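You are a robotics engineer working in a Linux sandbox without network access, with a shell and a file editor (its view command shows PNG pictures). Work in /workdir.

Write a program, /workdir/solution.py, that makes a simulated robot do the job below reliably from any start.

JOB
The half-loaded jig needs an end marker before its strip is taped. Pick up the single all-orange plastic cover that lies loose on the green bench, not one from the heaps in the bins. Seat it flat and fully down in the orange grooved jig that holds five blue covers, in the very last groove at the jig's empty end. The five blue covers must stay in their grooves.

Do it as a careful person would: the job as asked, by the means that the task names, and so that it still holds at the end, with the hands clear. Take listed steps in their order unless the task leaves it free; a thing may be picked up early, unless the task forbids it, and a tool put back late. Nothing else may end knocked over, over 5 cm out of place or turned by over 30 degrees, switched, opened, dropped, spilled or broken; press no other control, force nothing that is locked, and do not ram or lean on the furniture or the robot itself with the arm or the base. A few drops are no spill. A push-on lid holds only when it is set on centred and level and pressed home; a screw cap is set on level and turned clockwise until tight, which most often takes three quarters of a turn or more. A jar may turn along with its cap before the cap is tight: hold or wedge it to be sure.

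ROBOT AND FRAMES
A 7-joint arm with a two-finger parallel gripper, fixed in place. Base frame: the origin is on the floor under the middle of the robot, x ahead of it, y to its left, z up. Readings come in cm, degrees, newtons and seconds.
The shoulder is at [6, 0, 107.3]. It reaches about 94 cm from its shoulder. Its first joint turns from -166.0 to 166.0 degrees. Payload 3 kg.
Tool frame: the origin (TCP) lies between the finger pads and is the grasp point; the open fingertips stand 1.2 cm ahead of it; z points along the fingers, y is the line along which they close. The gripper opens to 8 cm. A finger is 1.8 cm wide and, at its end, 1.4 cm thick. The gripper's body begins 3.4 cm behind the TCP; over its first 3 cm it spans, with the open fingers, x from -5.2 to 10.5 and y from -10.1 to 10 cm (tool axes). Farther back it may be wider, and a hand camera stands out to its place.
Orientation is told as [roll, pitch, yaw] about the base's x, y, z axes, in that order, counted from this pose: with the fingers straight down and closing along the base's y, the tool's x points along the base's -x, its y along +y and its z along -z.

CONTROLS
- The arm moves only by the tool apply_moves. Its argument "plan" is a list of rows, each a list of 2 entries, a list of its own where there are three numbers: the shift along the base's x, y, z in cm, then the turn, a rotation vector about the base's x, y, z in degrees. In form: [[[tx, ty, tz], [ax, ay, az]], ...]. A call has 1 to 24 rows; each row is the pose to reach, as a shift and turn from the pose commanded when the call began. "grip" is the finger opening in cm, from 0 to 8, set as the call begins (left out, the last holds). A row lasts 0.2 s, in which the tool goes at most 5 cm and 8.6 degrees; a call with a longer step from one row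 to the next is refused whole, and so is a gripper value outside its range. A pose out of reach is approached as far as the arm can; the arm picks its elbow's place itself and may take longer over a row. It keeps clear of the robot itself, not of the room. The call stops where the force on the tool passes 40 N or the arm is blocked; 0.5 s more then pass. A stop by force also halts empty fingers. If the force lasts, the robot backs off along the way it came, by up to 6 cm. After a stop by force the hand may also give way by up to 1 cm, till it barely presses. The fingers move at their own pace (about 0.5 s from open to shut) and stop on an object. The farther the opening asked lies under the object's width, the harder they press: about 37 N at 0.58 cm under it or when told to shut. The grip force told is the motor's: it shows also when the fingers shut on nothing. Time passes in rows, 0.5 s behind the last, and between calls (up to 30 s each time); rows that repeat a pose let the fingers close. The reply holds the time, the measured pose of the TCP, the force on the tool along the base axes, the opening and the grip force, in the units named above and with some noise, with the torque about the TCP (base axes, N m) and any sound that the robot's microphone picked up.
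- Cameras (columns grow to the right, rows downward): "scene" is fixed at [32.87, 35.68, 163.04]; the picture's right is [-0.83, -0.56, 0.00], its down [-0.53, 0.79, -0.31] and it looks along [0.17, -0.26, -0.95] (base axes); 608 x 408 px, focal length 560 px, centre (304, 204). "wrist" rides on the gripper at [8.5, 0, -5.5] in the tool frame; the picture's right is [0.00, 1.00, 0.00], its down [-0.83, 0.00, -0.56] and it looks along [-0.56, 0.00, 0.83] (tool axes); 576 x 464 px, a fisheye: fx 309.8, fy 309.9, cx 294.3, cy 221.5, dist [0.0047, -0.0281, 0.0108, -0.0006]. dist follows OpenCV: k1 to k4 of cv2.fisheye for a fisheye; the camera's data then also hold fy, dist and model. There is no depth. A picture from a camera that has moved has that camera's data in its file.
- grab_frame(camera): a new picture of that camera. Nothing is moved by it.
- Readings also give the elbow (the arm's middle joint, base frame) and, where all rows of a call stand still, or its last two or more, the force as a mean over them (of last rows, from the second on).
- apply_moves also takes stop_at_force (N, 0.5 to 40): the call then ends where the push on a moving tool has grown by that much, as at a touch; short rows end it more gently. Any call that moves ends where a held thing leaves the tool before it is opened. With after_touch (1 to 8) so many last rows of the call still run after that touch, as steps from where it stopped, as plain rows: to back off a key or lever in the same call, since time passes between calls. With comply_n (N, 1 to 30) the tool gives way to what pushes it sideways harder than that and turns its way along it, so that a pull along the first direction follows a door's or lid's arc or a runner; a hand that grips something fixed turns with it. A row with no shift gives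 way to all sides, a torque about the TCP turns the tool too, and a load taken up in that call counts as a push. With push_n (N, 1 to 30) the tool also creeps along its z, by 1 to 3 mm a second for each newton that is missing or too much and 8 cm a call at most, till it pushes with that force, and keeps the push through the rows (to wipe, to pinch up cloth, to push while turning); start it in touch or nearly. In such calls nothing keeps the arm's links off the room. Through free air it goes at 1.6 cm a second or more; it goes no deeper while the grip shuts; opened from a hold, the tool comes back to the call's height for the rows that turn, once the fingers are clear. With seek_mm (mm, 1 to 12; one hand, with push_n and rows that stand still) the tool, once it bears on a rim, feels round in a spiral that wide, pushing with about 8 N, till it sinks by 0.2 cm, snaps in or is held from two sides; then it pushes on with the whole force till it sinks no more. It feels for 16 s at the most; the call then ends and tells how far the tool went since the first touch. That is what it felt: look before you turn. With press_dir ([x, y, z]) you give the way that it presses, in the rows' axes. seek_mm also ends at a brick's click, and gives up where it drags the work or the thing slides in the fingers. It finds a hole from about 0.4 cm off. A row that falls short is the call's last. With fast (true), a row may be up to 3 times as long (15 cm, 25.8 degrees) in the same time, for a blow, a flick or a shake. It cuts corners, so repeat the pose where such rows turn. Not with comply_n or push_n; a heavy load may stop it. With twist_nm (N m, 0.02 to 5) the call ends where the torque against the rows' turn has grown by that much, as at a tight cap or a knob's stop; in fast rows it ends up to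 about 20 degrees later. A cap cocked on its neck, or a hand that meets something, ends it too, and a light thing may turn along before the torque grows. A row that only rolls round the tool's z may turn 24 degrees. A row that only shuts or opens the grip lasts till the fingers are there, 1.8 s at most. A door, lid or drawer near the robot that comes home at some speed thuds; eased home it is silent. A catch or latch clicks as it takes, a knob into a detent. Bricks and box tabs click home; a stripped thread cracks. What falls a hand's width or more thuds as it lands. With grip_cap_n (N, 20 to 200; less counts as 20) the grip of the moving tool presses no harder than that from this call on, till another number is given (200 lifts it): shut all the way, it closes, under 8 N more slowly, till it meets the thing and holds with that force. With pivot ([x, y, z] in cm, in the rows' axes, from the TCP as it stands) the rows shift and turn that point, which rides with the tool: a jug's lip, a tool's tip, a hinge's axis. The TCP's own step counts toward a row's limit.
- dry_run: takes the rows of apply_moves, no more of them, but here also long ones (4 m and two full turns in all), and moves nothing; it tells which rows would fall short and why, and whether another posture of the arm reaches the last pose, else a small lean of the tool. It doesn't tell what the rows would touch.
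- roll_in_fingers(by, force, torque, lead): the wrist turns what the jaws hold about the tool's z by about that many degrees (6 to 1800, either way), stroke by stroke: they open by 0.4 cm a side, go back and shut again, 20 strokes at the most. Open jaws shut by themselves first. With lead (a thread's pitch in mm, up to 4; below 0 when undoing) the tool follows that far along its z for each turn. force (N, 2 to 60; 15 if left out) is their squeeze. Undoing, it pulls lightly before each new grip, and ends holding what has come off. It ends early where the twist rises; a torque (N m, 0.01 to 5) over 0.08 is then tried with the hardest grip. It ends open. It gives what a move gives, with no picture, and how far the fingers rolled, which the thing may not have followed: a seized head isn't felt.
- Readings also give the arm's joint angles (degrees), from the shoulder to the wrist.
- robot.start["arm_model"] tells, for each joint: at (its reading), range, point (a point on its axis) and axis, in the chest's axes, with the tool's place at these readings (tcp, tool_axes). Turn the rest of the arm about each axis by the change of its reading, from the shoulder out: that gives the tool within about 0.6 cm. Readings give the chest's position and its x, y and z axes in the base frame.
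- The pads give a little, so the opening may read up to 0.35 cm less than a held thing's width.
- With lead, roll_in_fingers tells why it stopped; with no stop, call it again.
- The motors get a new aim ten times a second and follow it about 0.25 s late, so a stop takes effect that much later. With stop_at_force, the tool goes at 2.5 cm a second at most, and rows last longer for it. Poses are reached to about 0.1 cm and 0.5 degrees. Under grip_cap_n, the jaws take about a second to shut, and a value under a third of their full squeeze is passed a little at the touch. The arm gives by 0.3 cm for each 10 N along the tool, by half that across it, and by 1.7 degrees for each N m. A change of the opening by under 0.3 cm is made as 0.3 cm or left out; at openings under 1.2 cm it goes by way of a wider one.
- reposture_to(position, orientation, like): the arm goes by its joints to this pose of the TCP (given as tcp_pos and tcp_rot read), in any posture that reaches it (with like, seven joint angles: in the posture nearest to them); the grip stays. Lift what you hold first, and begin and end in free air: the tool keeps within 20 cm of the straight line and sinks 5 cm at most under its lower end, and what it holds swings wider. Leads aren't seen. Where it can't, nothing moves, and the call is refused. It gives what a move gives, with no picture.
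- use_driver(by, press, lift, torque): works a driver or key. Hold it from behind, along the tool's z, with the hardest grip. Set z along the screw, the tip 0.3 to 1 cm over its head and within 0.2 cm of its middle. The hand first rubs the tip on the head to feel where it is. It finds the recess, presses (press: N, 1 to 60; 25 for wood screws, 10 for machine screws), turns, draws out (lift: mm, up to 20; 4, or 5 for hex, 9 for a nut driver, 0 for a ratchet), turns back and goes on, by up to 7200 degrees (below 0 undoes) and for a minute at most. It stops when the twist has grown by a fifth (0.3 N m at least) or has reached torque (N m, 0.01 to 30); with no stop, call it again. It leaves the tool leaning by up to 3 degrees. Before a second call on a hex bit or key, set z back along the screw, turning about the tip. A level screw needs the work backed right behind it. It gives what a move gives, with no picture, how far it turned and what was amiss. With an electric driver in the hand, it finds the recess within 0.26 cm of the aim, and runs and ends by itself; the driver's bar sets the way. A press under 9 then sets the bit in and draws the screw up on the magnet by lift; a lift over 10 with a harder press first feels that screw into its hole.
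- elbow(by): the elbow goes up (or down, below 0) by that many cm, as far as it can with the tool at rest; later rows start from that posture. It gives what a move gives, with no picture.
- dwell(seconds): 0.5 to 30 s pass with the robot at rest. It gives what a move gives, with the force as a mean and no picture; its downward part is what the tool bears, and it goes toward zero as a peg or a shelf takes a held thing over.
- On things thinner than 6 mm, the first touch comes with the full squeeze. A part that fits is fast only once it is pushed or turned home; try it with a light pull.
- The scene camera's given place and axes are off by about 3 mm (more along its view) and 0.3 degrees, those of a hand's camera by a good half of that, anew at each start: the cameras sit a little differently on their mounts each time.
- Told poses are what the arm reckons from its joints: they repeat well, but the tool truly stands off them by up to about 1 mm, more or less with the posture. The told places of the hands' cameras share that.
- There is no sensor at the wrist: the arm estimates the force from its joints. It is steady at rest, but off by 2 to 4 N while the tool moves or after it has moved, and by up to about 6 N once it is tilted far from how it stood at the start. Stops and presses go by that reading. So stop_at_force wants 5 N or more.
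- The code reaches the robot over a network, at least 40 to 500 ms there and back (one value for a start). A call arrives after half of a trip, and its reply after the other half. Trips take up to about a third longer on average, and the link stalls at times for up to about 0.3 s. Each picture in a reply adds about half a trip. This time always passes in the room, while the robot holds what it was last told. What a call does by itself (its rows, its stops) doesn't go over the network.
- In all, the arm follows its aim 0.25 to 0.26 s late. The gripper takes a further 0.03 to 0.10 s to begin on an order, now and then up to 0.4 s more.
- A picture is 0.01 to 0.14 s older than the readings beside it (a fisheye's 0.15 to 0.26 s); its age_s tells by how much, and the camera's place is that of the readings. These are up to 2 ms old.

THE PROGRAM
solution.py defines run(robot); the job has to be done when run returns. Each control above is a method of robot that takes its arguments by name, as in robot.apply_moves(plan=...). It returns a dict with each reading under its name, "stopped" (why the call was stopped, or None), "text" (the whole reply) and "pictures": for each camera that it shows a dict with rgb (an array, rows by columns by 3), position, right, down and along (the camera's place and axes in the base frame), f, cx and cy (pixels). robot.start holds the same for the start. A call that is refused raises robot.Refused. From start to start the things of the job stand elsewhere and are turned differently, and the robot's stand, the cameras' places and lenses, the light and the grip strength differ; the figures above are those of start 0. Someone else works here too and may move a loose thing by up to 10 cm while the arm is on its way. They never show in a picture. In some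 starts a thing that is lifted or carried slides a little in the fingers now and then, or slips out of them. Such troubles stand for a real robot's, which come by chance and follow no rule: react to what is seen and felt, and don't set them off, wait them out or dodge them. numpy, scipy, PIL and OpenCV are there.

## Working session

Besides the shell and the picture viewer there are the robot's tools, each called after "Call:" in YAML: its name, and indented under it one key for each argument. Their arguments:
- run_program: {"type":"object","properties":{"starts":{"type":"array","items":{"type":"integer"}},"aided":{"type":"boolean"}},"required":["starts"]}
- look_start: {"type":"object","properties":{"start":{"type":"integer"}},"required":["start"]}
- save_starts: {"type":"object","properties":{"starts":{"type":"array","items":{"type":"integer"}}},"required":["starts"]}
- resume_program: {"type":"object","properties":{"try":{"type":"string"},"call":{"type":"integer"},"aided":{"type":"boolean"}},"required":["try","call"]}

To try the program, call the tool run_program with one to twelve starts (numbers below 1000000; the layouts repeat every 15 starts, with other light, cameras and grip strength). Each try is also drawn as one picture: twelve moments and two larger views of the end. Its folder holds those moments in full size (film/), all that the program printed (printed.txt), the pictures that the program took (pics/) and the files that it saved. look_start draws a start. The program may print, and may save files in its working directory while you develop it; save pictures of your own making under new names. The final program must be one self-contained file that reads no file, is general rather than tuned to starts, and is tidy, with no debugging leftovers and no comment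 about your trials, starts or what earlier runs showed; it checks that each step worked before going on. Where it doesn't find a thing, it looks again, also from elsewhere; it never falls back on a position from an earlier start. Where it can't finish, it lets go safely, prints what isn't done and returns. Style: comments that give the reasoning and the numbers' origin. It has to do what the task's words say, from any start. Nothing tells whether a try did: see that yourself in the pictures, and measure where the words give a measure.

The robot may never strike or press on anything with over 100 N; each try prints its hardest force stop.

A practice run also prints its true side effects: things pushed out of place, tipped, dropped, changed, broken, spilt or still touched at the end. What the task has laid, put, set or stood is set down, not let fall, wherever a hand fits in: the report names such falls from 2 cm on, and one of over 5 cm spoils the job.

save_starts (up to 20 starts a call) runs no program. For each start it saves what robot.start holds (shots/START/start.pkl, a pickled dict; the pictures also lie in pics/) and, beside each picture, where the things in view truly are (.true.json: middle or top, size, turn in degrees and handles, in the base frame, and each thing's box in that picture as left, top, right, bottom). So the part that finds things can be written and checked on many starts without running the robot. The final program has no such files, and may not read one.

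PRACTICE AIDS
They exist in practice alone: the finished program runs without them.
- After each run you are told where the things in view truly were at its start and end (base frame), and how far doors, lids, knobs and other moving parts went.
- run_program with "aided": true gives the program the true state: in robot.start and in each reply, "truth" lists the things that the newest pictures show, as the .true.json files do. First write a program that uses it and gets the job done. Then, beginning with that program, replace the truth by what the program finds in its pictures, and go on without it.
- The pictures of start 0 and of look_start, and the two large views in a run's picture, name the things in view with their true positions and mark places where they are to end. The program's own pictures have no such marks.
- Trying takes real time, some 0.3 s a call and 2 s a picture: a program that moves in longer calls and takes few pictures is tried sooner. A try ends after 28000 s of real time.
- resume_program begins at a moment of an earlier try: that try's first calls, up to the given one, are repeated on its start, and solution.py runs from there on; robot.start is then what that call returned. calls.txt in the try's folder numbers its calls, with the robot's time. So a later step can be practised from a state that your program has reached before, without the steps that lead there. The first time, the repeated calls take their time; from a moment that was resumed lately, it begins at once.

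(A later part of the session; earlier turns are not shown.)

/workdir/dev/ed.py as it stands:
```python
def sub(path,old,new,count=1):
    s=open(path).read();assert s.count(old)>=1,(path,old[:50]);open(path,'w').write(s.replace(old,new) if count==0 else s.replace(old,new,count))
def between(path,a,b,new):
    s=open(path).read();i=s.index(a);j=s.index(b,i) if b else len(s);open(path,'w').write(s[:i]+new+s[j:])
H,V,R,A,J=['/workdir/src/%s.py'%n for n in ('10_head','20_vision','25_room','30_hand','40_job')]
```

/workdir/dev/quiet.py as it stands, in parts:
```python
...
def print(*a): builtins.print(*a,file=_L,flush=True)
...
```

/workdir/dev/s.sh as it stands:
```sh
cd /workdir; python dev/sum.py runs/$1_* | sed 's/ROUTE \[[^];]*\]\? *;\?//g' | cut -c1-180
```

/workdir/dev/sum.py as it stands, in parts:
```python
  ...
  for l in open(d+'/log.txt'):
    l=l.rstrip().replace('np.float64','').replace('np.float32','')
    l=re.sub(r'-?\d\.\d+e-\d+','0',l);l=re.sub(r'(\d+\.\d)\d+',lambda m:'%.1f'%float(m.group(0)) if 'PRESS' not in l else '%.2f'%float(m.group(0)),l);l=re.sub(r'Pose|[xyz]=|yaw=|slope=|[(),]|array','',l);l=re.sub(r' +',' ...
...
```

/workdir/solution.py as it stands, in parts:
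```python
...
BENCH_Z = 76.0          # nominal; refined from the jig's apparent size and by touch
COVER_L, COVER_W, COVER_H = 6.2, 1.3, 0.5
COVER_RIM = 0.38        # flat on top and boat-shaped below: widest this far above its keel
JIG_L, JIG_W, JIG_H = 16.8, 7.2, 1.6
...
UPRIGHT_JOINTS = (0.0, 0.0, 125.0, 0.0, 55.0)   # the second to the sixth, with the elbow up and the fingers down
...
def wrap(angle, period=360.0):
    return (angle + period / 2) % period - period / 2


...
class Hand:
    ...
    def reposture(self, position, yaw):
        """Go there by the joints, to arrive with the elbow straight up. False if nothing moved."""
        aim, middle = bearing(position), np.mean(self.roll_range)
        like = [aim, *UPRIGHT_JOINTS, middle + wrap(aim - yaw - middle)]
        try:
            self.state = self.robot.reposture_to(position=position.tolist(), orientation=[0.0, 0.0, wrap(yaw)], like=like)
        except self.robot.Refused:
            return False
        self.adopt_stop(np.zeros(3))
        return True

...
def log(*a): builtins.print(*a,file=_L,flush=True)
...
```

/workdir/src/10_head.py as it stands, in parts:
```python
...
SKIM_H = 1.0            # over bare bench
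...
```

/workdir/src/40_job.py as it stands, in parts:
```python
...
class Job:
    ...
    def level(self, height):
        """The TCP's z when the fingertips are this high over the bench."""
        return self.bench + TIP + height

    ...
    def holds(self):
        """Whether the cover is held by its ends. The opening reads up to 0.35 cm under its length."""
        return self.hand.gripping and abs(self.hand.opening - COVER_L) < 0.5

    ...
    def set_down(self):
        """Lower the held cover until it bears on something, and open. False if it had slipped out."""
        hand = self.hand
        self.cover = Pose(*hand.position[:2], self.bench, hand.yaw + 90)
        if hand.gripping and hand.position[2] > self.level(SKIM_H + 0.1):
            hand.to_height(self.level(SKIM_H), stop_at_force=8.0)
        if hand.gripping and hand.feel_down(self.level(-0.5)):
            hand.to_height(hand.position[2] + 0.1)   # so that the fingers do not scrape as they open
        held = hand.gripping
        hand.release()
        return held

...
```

```bash
cd /workdir; bash dev/s.sh 060 | cut -c1-260; grep -n -B12 -A6 'passed its limit' runs/060_start54/log.txt | sed 's/np.float64//g' | cut -c1-210;  sed -n 1,7p runs/060_start54/log.txt | cut -c1-120
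```

```text
== runs/060_start54

[12] 33.5 57.6 76.1 99.3 0.0  room 6.7 189.3 | T [33.2 57.5 76.2] y100 t0 rel13.3-20.1 ;MOVED ;
[21] 27.9 64.2 76.1 99.1 0.0  room -0.6 189.1 | T [27.7 64.1 76.2] y99 t0 rel15.6-11.8 ; DRAG 0.0 [3. 0.] ;
[33] 30.2 64.2 76.1 98.7 0.0  room 1.6 188.7 | T [30.0 64.1 76.2] y99 t0 rel16.9-13.7 ;  [47] t=77 [30.8 62.3 78.2 stopped in row 11: the held thing 
[52] 29.9 61.7 76.4 -143.9 0.0  room 3.1 126.1 | T [29.7 61.6 76.2] y36 t0 rel14.7-14.9 ;  [67] t=105 [18.3 58.1 79.5 stopped in row 11: the held thi
[79] 17.4 58.0 77.0 12.4 -14.2  room -3.5 102.4 | T [17.7 57.9 77.3] y15 t27 rel4.8-7.2 ; LIFT 15 1.0 ; ASIDE [30.2 51.7] 1.2 ;  [87] t=139 [30.1 51.
[93] 31.7 53.0 76.4 -147.0 0.0  room 3.6 123.0 | T [31.4 53.0 76.2] y33 t0 rel8.6-21.2 ;  PRESS 1.57 0.28
Done: the orange cover is seated in the last groove, the five blue ones are in theirs.
== runs/060_start63

[12] 28.0 60.9 76.2 -160.1 0.0  room 0.7 109.9 | T [28.3 61.0 76.2] y-160 t0 rel9.3-16.9 ;MOVED ;
[21] 28.9 70.2 76.2 -150.9 0.0  room 2.0 119.1 | T [29.1 70.4 76.2] y-151 t0 rel17.5-12.2 ;  [35] t=55 [25.0 65.6 78.3 stopped in row 7: the held thi
[40] 25.0 65.8 76.5 171.6 0.0  room 2.0 81.6 | T [25.2 65.9 76.2] y171 t0 rel11.5-11.6 ;  PRESS 1.56 0.22
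Done: the orange cover is seated in the last groove, the five blue ones are in theirs.
== runs/060_start91

[12] 41.0 65.6 76.6 140.5 0.0  room 4.6 230.5 | T [41.1 65.8 76.2] y140 t0 rel10.7-19.3 ;MOVED ;
[21] 33.6 65.0 76.6 151.4 0.0  room 0.6 61.4 | T [33.7 65.1 76.2] y151 t0 rel5.9-13.7 ;  PRESS 1.58 0.24
Done: the orange cover is seated in the last groove, the five blue ones are in theirs.
100-   inspect Pose(x=(16.99027723684511), y=(58.7177688780055), z=(76.2695345364248), yaw=(176.99999999999991), slope=(0.0)) [ 0.54028786 -4.92634124]
101-ATTEMPT Pose(x=(17.381321754732813), y=(57.96747726023507), z=(77.03056619147092), yaw=(12.433813587722819), slope=(-14.154112642009418)) on_jig False room -3.5098503401841112 102.43381358772282 down False 
102-   LIFT 15 0.97721004
103-  [80] t=119 [14.05, 54.74, 88.22] [-0.1, 0.1, 145.3] F [-1.5, -0.1, 0.9] w 7.95 0.1 J [88, 17, -6, 127, 3, 36, -66] {}  []
104-  [81] t=123 [16.23, 57.69, 88.2] [0.2, 0.0, 27.5] F [-1.1, -1.0, 0.1] w 3.97 0.1 J [104, 24, -24, 119, 15, 40, 42] {'grip': 4.0}  []
105-  [82] t=127 [16.17, 57.69, 79.84] [0.2, 0.0, 27.6] F [0.2, 1.0, 1.1] w 3.97 0.0 J [101, 34, -20, 118, 22, 32, 38] {'stop_at_force': 8.0}  []
106-  [83] t=130 [16.18, 57.66, 79.31] [0.2, 0.0, 27.6] F [0.1, 0.4, 1.2] w 3.97 0.0 J [101, 34, -20, 118, 22, 31, 37] {'stop_at_force': 6.0}  []
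107-  [84] t=132 [16.18, 57.66, 79.31] [0.2, 0.0, 27.6] F [0.2, 0.1, 1.2] w 1.17 28.9 J [101, 34, -20, 118, 22, 31, 37] {'grip': 0.0}  []
108-   ASIDE [30.20716708 51.70859608] 1.17
109-   ROUTE [4.3, 4.3, 4.3, 4.3, 3.3, 3.0, 3.0, 3.0, 3.0, 3.0, 3.0, 3.0, 3.0]
110-  [85] t=134 [16.2, 57.65, 81.55] [0.2, 0.0, 27.6] F [0.2, -0.4, 0.6] w 1.17 29.3 J [102, 32, -21, 119, 20, 33, 38] {}  []
111-  [86] t=137 [30.19, 51.68, 80.3] [0.0, -0.1, 27.4] F [-1.7, -0.2, 0.6] w 1.17 28.8 J [88, 32, -22, 121, 23, 31, 22] {}  []
112:  [87] t=139 [30.14, 51.67, 78.21] [0.0, -0.1, 27.4] F [-0.1, 0.5, 0.3] w 0.0 22.4 J [87, 34, -20, 121, 24, 29, 21] {'stop_at_force': 8.0} stopped in row 2: the force on the tool passed its limit at  []
113-  [88] t=141 [30.14, 51.67, 78.22] [0.0, -0.1, 27.4] F [-0.3, 0.3, 0.4] w 1.6 0.0 J [87, 34, -20, 121, 24, 29, 21] {'grip': 1.6}  []
114-  [89] t=142 [30.12, 51.61, 88.25] [0.0, -0.1, 27.4] F [-0.2, -1.0, 1.1] w 1.6 0.0 J [91, 22, -26, 123, 15, 38, 27] {}  []
115-  [90] t=144 [30.13, 51.64, 102.27] [-0.1, -0.1, 27.4] F [-0.9, -0.1, -0.6] w 7.98 0.1 J [92, 7, -28, 118, 4, 56, 35] {'grip': 8.0}  []
116-   REPOSTURE [92.2, 7.4, -28.0, 117.7, 4.0, 55.8, 34.7]
117-  [91] t=147 [30.22, 51.67, 102.23] [-0.1, -0.3, 145.0] F [-1.1, -0.4, 0.9] w 7.98 0.0 J [70, 7, -6, 118, 1, 56, -81] {'position': [30.207167082147862, 51.70859608427535, 102.23], 'orientation': [0.0, 0.0, 
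118-  [92] look wrist T [31.4, 53.0, 76.2] y33 t0 z[76.0, 76.5] rel(8.6,-21.2)
  [1] t=4 [-38.31, 7.85, 110.05] [-0.1, -0.1, 170.0] F [0.1, 0.9, 0.7] w 8.0 0.0 J [158, -18, 11, 134, 4, 64, -3] {'posi
  [2] t=6 [-18.97, 0.84, 124.99] [-0.2, -0.3, 178.1] F [-1.7, 0.2, 1.0] w 8.0 0.0 J [146, -58, 17, 136, 14, 100, -21] {'
  [3] t=8 [-6.01, 0.45, 139.98] [0.2, -0.1, 178.2] F [-1.4, -0.4, 1.3] w 8.0 0.0 J [143, -60, 7, 111, 8, 129, -27] {'pos
  [4] t=10 [8.14, 11.81, 140.03] [0.1, 0.1, 80.0] F [-1.6, 0.0, 0.8] w 8.0 0.1 J [78, -58, 0, 111, 1, 127, -2] {'positio
  [5] t=12 [17.98, 32.9, 120.01] [0.1, 0.3, 70.1] F [-1.0, -0.4, 1.1] w 8.0 0.1 J [68, -38, 1, 135, 1, 83, -1] {'positio
  [6] look scene T [33.2, 57.5, 76.2] y100 t0 z[76.0, 76.5] rel(13.3,-20.1)
  [7] t=16 [12.79, 55.94, 102.18] [-0.2, -0.1, 145.4] F [-0.6, -1.5, 0.7] w 8.0 0.1 J [80, 6, 3, 119, 0, 55, -62] {'grip
```

```bash
cd /workdir/dev; cat > e.py <<'E'
from ed import *
sub(J,'''        if hand.gripping and hand.position[2] > self.level(SKIM_H + 0.1):
''','''        if self.holds() and hand.position[2] > self.level(SKIM_H + 0.1):   # a pinched one may hang low
''')
E
python e.py; cd ..; sed -n 200,445p src/20_vision.py
```

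```text
    def disc(self, radius):
        size = 2 * round(radius / self.cell) + 1
        return cv2.getStructuringElement(cv2.MORPH_ELLIPSE, (size, size))

    def grown(self, mask, radius):
        return cv2.dilate(mask.astype(np.uint8), self.disc(radius)) > 0

    def closed(self, mask, radius):
        return cv2.morphologyEx(mask.astype(np.uint8), cv2.MORPH_CLOSE, self.disc(radius)) > 0

    def opened(self, mask, radius):
        return cv2.morphologyEx(mask.astype(np.uint8), cv2.MORPH_OPEN, self.disc(radius)) > 0

    def distances(self, mask):
        """How far each cell is from the nearest one of the mask."""
        return cv2.distanceTransform((~mask).astype(np.uint8), cv2.DIST_L2, 5) * self.cell

    def blobs(self, mask, least, most):
        """The connected parts of a mask with an area (cm2) between these limits."""
        count, labels, stats, _ = cv2.connectedComponentsWithStats(mask.astype(np.uint8))
        areas = stats[:, cv2.CC_STAT_AREA] * self.cell ** 2
        return [labels == i for i in range(1, count) if least <= areas[i] <= most]


def find_edges(view, image, outline, pose, reach):
    """Where `image` falls off along each normal of an outline, within `reach` of it.

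    Gives the indices of the outline points that have such an edge, and its offsets.
    """
    spacing = 0.02
    steps = np.arange(-reach - 0.2, reach + 0.21, spacing)
    rays = pose.world(outline[:, None, :2] + steps[:, None] * outline[:, None, 2:])
    pixels = view.project(rays)
    in_picture = ((pixels > 1) & (pixels < np.array(image.shape[::-1]) - 2)).all((1, 2))
    level = cv2.GaussianBlur(view.sample(image, rays), (0, 0), 2.0, sigmaY=1e-3)
    fall = -np.gradient(level, axis=1)
    margin = round(0.2 / spacing)
    peak = fall[:, margin:-margin].argmax(1) + margin
    rows = np.arange(len(outline))
    inner, outer = level[rows, peak - margin], level[rows, peak + margin]
    # Contrast is judged ray by ray, as the hand's shadow takes up to 9/10 of the light.
    clear = (inner > 0.03 * np.percentile(inner, 80) + 1e-4) & (outer < 0.6 * inner)
    use = np.flatnonzero(in_picture & clear & (peak > margin) & (peak < len(steps) - margin - 1))
    return use, steps[peak[use]]


def fit_outline(view, image, outline, guess, freedom, reaches):
    """Lay an outline on the edges of `image`. Gives the pose and which points met an edge.

    `freedom` is the prior spread of x, y, z, yaw and slope; `reaches` are the search
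    distances of the rounds. A sixth unknown is how many pixels blur has moved all edges out.
    """
    first = np.array([guess.x, guess.y, guess.z, guess.yaw, guess.slope])
    pose, change = guess, np.zeros(6)
    met = np.zeros(len(outline), bool)
    for reach in reaches:
        use, offsets = find_edges(view, image, outline, pose, reach)
        met[:] = False
        if len(use) < 12:
            break
        points, normals = outline[use, :2], outline[use, 2:]
        edges = view.project(pose.world(points + offsets[:, None] * normals))
        here = view.project(pose.world(points))
        tangent = view.project(pose.world(points + normals[:, ::-1] * [0.01, -0.01])) - here
        outward = tangent[:, ::-1] * [1, -1] / np.linalg.norm(tangent, axis=1, keepdims=True)
        outward *= np.sign(((view.project(pose.world(points + 0.01 * normals)) - here) * outward).sum(1))[:, None]

        def misses(change):
            model = view.project(Pose(*(first + change[:5] * freedom)).world(points))
            return ((model - edges) * outward).sum(1) + 0.3 * change[5]

        def residuals(change):
            miss = misses(change)   # Cauchy-damped from a pixel on, so that strays count little
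            return np.concatenate([np.sign(miss) * np.sqrt(np.log1p(miss ** 2)), change])

        change = least_squares(residuals, change, max_nfev=30).x
        pose = Pose(*(first + change[:5] * freedom))
        met[use] = np.abs(misses(change)) < 1.5
    return pose, met


def find_jig(view, centre, bench, half=45.0):
    """The jig with blue covers in one half and bare grooves in the other, or None."""
    top = TopView(view, centre, bench + JIG_H, half, 0.2)
    orange, blue = top.mask(view.orange), top.mask(view.blue)
    blue = top.closed(blue, 0.5)   # bridges the ribs and the glints on the film
    solid = top.closed(orange | blue, 0.3)
    blue_part, bare_part = lattice(-7.0, -0.5, -2.5, 2.5, 0.7), lattice(0.6, 7.2, -3.0, 3.0, 0.7)
    around = JIG_OUTLINE[::3, :2] + 1.6 * JIG_OUTLINE[::3, 2:]
    best, best_score = None, 0.72
    for blob in top.blobs(blue, 22, 60):   # five covers side by side fill 7.2 x 6.2 cm
        for yaw in np.arange(0, 360, 3.0):
            middle = top.xy[blob].mean(0) - GROOVES[2] * heading(yaw)
            pose = Pose(*middle, top.z, yaw)
            score = (top.at(blue, pose.world(blue_part)).mean()
                     * top.at(orange, pose.world(bare_part)).mean()
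                     * (1 - 0.7 * top.at(solid, pose.world(around)).mean()))
            if score > best_score:
                best, best_score = pose, score
    return best and refine_jig(view, best, (1.0, 0.6, 0.3))


def refine_jig(view, guess, reaches, height_freedom=0.2):
    """The jig fitted to the edges of its top face, or None if it is not at the guess."""
    jig, met = fit_outline(view, view.warmth, JIG_OUTLINE, guess,
                           (1, 1, height_freedom, 5, 1e-3), reaches)
    nx, ny = JIG_OUTLINE[met, 2:].T
    # Both long sides and the empty end must be seen, for they fix the last groove.
    if min((ny > 0).sum(), (ny < 0).sum()) < 8 or (nx > 0).sum() < 6:
        return None
    return jig


def groove(jig, index=-1):
    """The pose of a cover that lies fully down in that groove."""
    x, y, z = jig.world([GROOVES[index], 0.0])
    return Pose(x, y, z - GROOVE_DEPTH + COVER_RIM, jig.yaw - 90)


def find_cover_on_bench(view, centre, bench, jig=None, half=45.0):
    """A lone orange bar of the cover's size with bench around it, or None.

    The covers in the bins fail this: they have no green around them.
    """
    top = TopView(view, centre, bench + COVER_RIM, half, 0.15)
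    orange, blue, green = top.mask(view.orange), top.mask(view.blue), top.mask(view.green)
    red_level, green_level, hue = top.warp(view.r), top.warp(view.g), top.warp(view.hue)
    pictured = np.pad(top.mask(np.ones_like(view.r))[1:-1, 1:-1], 1)
    # Against the jig or the amber tape (hue 0.8, the cover's 0.3) it shows once they are cut away.
    hidden = top.silhouette(jig) if jig else np.zeros_like(orange)
    orange, blue = orange & ~hidden, blue & ~hidden
    masks = top.closed(orange, 0.15), top.opened(orange & (hue < 0.55), 0.3)
    best, best_misfit = None, 1.0
    for blob in (blob for mask in masks for blob in top.blobs(mask, 4.0, 13.0)):   # it covers 7.7 cm2
        points = top.xy[blob]
        middle = points.mean(0)
        edge = top.grown(blob, 0.5) & ~blob
        ring = top.grown(blob, 2.5) & ~blob & ~edge
        # Parts of jigs make orange bars too: where cut off, beside blue covers, or as
        # side walls, which are darker than the bench. Glare may whiten much of the
        # bench, hence only a fifth of it need be green.
        if (not pictured[edge].all() or blue[edge].mean() > 0.15 or green[ring].mean() < 0.2
                or np.median(red_level[blob]) < np.median(green_level[ring & green])):
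            continue
        if np.median(hue[blob]) > 0.6 and green[edge].mean() < 0.15:
            continue   # a patch of a yellow ticket pad
        spread, axes = np.linalg.eigh(np.cov(points.T))
        width, length = np.sqrt(spread * 12) * [1.02, 1.04]   # a bar's sides, for rounded ends
        # Blur and the cover's own side add about 0.2 cm to its width. The jig may hide 0.4,
        # and out in the open a bar 0.7 narrower is the cover standing on its edge.
        slack = 0.4 if hidden[edge].mean() > 0.15 else 0.7 if green[ring].mean() > 0.8 else 0.0
        misfit = np.linalg.norm([(length - COVER_L) / 1.1, (width - COVER_W - 0.2 + slack / 2) / (0.6 + slack / 2),
                                 (orange | blue)[ring].mean() / 0.6, np.linalg.norm(middle - centre[:2]) / 80])
        if misfit < best_misfit:
            best, best_misfit = Pose(*middle, top.z, np.degrees(np.arctan2(axes[1, 1], axes[0, 1]))), misfit
    return best


def coverness(view, jig):
    """1 where a picture has the cover's colour, 0 on the jig's top and off orange.

    The cover's plastic is redder: its hue is about 0.72 of the jig's in the same light.
    """
    bare = jig.world(lattice(0.6, 7.2, -3.3, 3.3, 0.3))[None]
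    seen = view.sample(view.orange, bare) > 0.99
    if seen.sum() < 30:
        return np.zeros_like(view.r)
    jig_hue = np.percentile(view.sample(view.hue, bare)[seen], 60)
    return view.orange * np.clip((0.93 - view.hue / jig_hue) / 0.2, 0, 1)


def find_cover_by_jig(view, jig):
    """The cover on the jig, leaning on it or lying close beside it, or None.

    The camera must be low and over the jig: the hand's shade then keeps the two oranges
    from bleaching, and the jig's side walls, as red as the cover, are hidden.
    """
    top = TopView(view, jig.xy, jig.z + COVER_RIM / 2, 14.0, 0.1)
    # Beside the jig any orange is the cover, however bleached.
    beside = top.mask(view.orange) & ~top.grown(top.silhouette(jig), 0.1)
    image = np.maximum(top.warp(coverness(view, jig)), beside) * (box_distance(jig, JIG_L, JIG_W, top.xy) < 5.5)
    patch = lattice(-4, 4, -4, 4, top.cell).reshape(81, 81, 2)
    best, best_score = None, 0.4   # thin red seams, as round the blue covers, reach about 0.2
    for yaw in np.arange(0, 180, 3.0):
        outside = box_distance(Pose(0, 0, 0, yaw), COVER_L - COVER_W, 0, patch) - COVER_W / 2
        bar, fringe = outside < 0, (outside > 0.15) & (outside < 0.65)
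        score = cv2.filter2D(image, -1, bar / bar.sum() - fringe / fringe.sum())
        if score.max() > best_score:
            best, best_score = Pose(*top.xy.reshape(-1, 2)[score.argmax()], top.z, yaw), score.max()
    if best is None:
        return None
    # Only a cover that lies flat on the jig is seen at its full length at this height.
    filled = min(top.at(image, best.world(side * lattice(2.3, 2.9, -0.3, 0.3, 0.1))).mean() for side in (-1, 1))
    if filled > 0.4 and box_distance(jig, JIG_L, JIG_W, best.xy) < 0:
        return best
    # Else each end that is not well over the jig is down on the bench, further along its ray.
    ends, eye = best.world([[-2.5, 0], [2.5, 0]]), view.position
    down = box_distance(jig, JIG_L, JIG_W, ends) > -0.8
    ends[down] = eye + (ends[down] - eye) * (jig.z - JIG_H + COVER_RIM - eye[2]) / (top.z - eye[2])
    dx, dy, dz = ends[1] - ends[0]
    return Pose(*ends.mean(0), np.degrees(np.arctan2(dy, dx)), np.degrees(np.arctan2(dz, np.hypot(dx, dy))))


def fit_rim(view, image, guess, freedom):
    """The cover fitted to an image that is 1 on it and 0 around, or None if it is not at the guess."""
    image = cv2.GaussianBlur(image.astype(np.float32), (0, 0), 0.8)
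    # Seen aslant, its thickness makes it about 0.25 cm wider than its rim.
    outline = COVER_OUTLINE + COVER_OUTLINE[:, 3:] * [0, 0.125, 0, 0]
    cover, met = fit_outline(view, image, outline, guess, freedom, (1.0, 0.5, 0.3, 0.25))
    return cover if met.mean() > 0.55 and view.sample(image, cover.world(COVER_CORE)).mean() > 0.5 else None


def refine_cover(view, guess):
    """The cover on the bench fitted to its rim, or None if it is not at the guess."""
    on_orange = view.sample(view.orange, guess.world(COVER_CORE)) > 0.99
    if on_orange.sum() < 10:
        return None
    # In the hand's shade the amber tape passes for orange, but is yellower than the cover.
    own_hue = np.percentile(view.sample(view.hue, guess.world(COVER_CORE))[on_orange], 75)
    return fit_rim(view, view.orange & (view.hue < own_hue + 0.2), guess, (1, 1, 0.05, 8, 1e-3))


def shows_keel(view, cover):
    """Whether a close picture shows the creases that run along the cover's underside."""
    along, across = np.arange(-2.2, 2.2, 0.03), np.arange(-0.9, 0.91, 0.03)
    points = cover.world(np.stack(np.meshgrid(along, across), -1))
    # Red is saturated on orange, so green and blue carry the shading.
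    profile = np.log(view.sample(view.rgb[..., 1:], points) + 5).mean((1, 2))
    # The second derivative passes creases and drops the face's even shading. It comes to
    # 0.0030 at most on the face and to 0.0039 or more on the underside.
    creases = gaussian_filter1d(profile, 2.0, order=2)[np.abs(across) < 0.26]
    return np.sqrt(np.mean(creases ** 2)) > 0.0035


def blue_covers_in_place(view, jig):
    """How many of the first grooves show a blue cover from end to end."""
    strip = lattice(-2.6, 2.6, -0.35, 0.35, 0.1)
    count = 0
    for index in range(BLUE_COUNT):
        points = groove(jig, index).world(strip)[None]
        # Glints whiten parts of the film, so the test is for no orange and some blue.
        count += view.sample(view.orange, points).mean() < 0.15 and view.sample(view.blue, points).mean() > 0.3
    return count
```

```bash
cd /workdir; cat > dev/final.sh <<'E'
#!/bin/bash
cd /workdir
python - <<'P'
import glob,re,ast,builtins
parts=[''.join(l for l in open(f) if not re.match(r' *log\(',l)).strip('\n') for f in sorted(glob.glob('src/*.py'))]
s='\n\n\n'.join(parts)+'\n';open('solution.py','w').write(s);t=ast.parse(s)
loads={n.id for n in ast.walk(t) if isinstance(n,ast.Name) and isinstance(n.ctx,ast.Load)}|{n.attr for n in ast.walk(t) if isinstance(n,ast.Attribute) and isinstance(n.ctx,ast.Load)}
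defs={n.name for n in ast.walk(t) if isinstance(n,(ast.FunctionDef,ast.ClassDef))}|{n.id for n in ast.walk(t) if isinstance(n,ast.Name) and isinstance(n.ctx,ast.Store)}|{a.arg for a in ast.walk(t) if isinstance(a,ast.arg)}|{(a.asname or a.name) for a in ast.walk(t) if isinstance(a,ast.alias)}|{n.name for n in ast.walk(t) if isinstance(n,ast.ExceptHandler)}
print('unused',defs-loads-{'_','run','__init__'})
print('undefined',{n.id for n in ast.walk(t) if isinstance(n,ast.Name)}-defs-set(dir(builtins)))
for f in ast.walk(t):
    if isinstance(f,ast.FunctionDef):
        st={n.id for n in ast.walk(f) if isinstance(n,ast.Name) and isinstance(n.ctx,ast.Store)};ld={n.id for n in ast.walk(f) if isinstance(n,ast.Name) and isinstance(n.ctx,ast.Load)}
        if st-ld-{'_'}: print('local unused',f.name,st-ld)
print('lines',s.count('\n'),'long',[i+1 for i,l in enumerate(s.split('\n')) if len(l)>120])
P
grep -n -i 'log(\|open(\|truth\|pickle\|trial\|start [0-9]' solution.py
E
cd dev; cat > e.py <<'E'
from ed import *
sub(A,'''            self.state = self.robot.reposture_to(position=position.tolist(), orientation=[0.0, 0.0, wrap(yaw)], like=like)
''','''            self.state = self.robot.reposture_to(position=position.tolist(),
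                                                 orientation=[0.0, 0.0, float(wrap(yaw))], like=like)
''')
sub(A,"like = [aim, *UPRIGHT_JOINTS, middle + wrap(aim - yaw - middle)]","like = [float(aim), *UPRIGHT_JOINTS, float(middle + wrap(aim - yaw - middle))]")
E
python e.py; bash final.sh; sed -n 28,64p ../solution.py
```

```text
unused {None, 'COVER_H'}
undefined set()
lines 1332 long []
489:    profile = np.log(view.sample(view.rgb[..., 1:], points) + 5).mean((1, 2))
BLUE_COUNT = 5
BIN_H = 7.5

# The hand, from its data sheet.
TIP = 1.2               # the fingertips stand this far ahead of the TCP
FINGER_W, FINGER_T = 1.8, 1.4
SHOULDER = np.array([6.0, 0.0])
UPRIGHT_JOINTS = (0.0, 0.0, 125.0, 0.0, 55.0)   # the second to the sixth, with the elbow up and the fingers down
MAST = np.array([-16.5, 17.3])   # on the robot's own stand, and too tall to pass over
# From behind the mast as (bearing, reach, z): back off, fold up, and pass between it and the shoulder.
PAST_MAST = ((170, 45, 110), (178, 25, 125), (178, 12, 140), (80, 12, 140), (70, 35, 120))
REACH = 79.0            # of the 94 cm, what is left at bench height with the fingers down

# Heights of the fingertips over the bench. The cover is carried at the least that will
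# do, since from a few cm a dropped one bounces off and turns over.
SKIM_H = 1.0            # over bare bench
OVER_JIG_H = 2.3        # 0.5 cm over the covers in a jig
OVER_BIN_H = 4.3        # the hand's body passes 0.7 cm over a bin's rim
HOVER_H = 11.0          # the fingers too are well over the bins
SURVEY_H = 25.0         # the wrist camera takes in jig, cover and bin together

# Openings of the fingers.
ENDS_OPEN = 7.6         # 0.7 cm to spare at each end of the cover
GROOVE_OPEN = 7.0       # the fingertips still stand on the jig's 7.2 cm top
HOLD = 5.4              # far enough under its length for the full squeeze; too wide to catch it as it slips
PINCH_OPEN = 4.0        # across it, with 1.3 cm to spare for a cover that is hard to see

# The leans at which the camera, and the body's other side, come down to the bench.
GRIP_LEAN, FREE_LEAN = -34.0, 60.0
DRAG_LEAN = 30.0        # lifts the camera over a bin's rim, and lengthens the reach

ATTEMPTS = 24


# ---------------------------------------------------------------- geometry

def heading(yaw):
```

```bash
cd /workdir/dev; cat > e.py <<'E'
from ed import *
sub(H,"COVER_L, COVER_W, COVER_H = 6.2, 1.3, 0.5\n","COVER_L, COVER_W = 6.2, 1.3\n")
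sub(H,"# flat on top and boat-shaped below: widest this far above its keel","# 0.5 cm thick, flat on top and boat-shaped below: widest this far above its keel")
between(H,"UPRIGHT_JOINTS","# Heights of the fingertips",'''REACH = 79.0            # of the 94 cm, what is left at bench height with the fingers down
UPRIGHT_JOINTS = (0.0, 0.0, 125.0, 0.0, 55.0)   # the second to the sixth, with the elbow up and the fingers down

# The mast on the robot's own stand, as measured; at 163 cm it is too tall to pass over. The
# way from behind it, as (bearing, reach, z): back off, fold up, pass between it and the shoulder.
MAST = np.array([-16.5, 17.3])
PAST_MAST = ((170, 45, 110), (178, 25, 125), (178, 12, 140), (80, 12, 140), (70, 35, 120))

''')
sub(H,"# The hand, from its data sheet.","# The arm and the hand, from their data sheet.")
E
python e.py; bash final.sh; cp ../solution.py final_a.py
```

```text
unused {None}
undefined set()
lines 1334 long []
491:    profile = np.log(view.sample(view.rgb[..., 1:], points) + 5).mean((1, 2))
```

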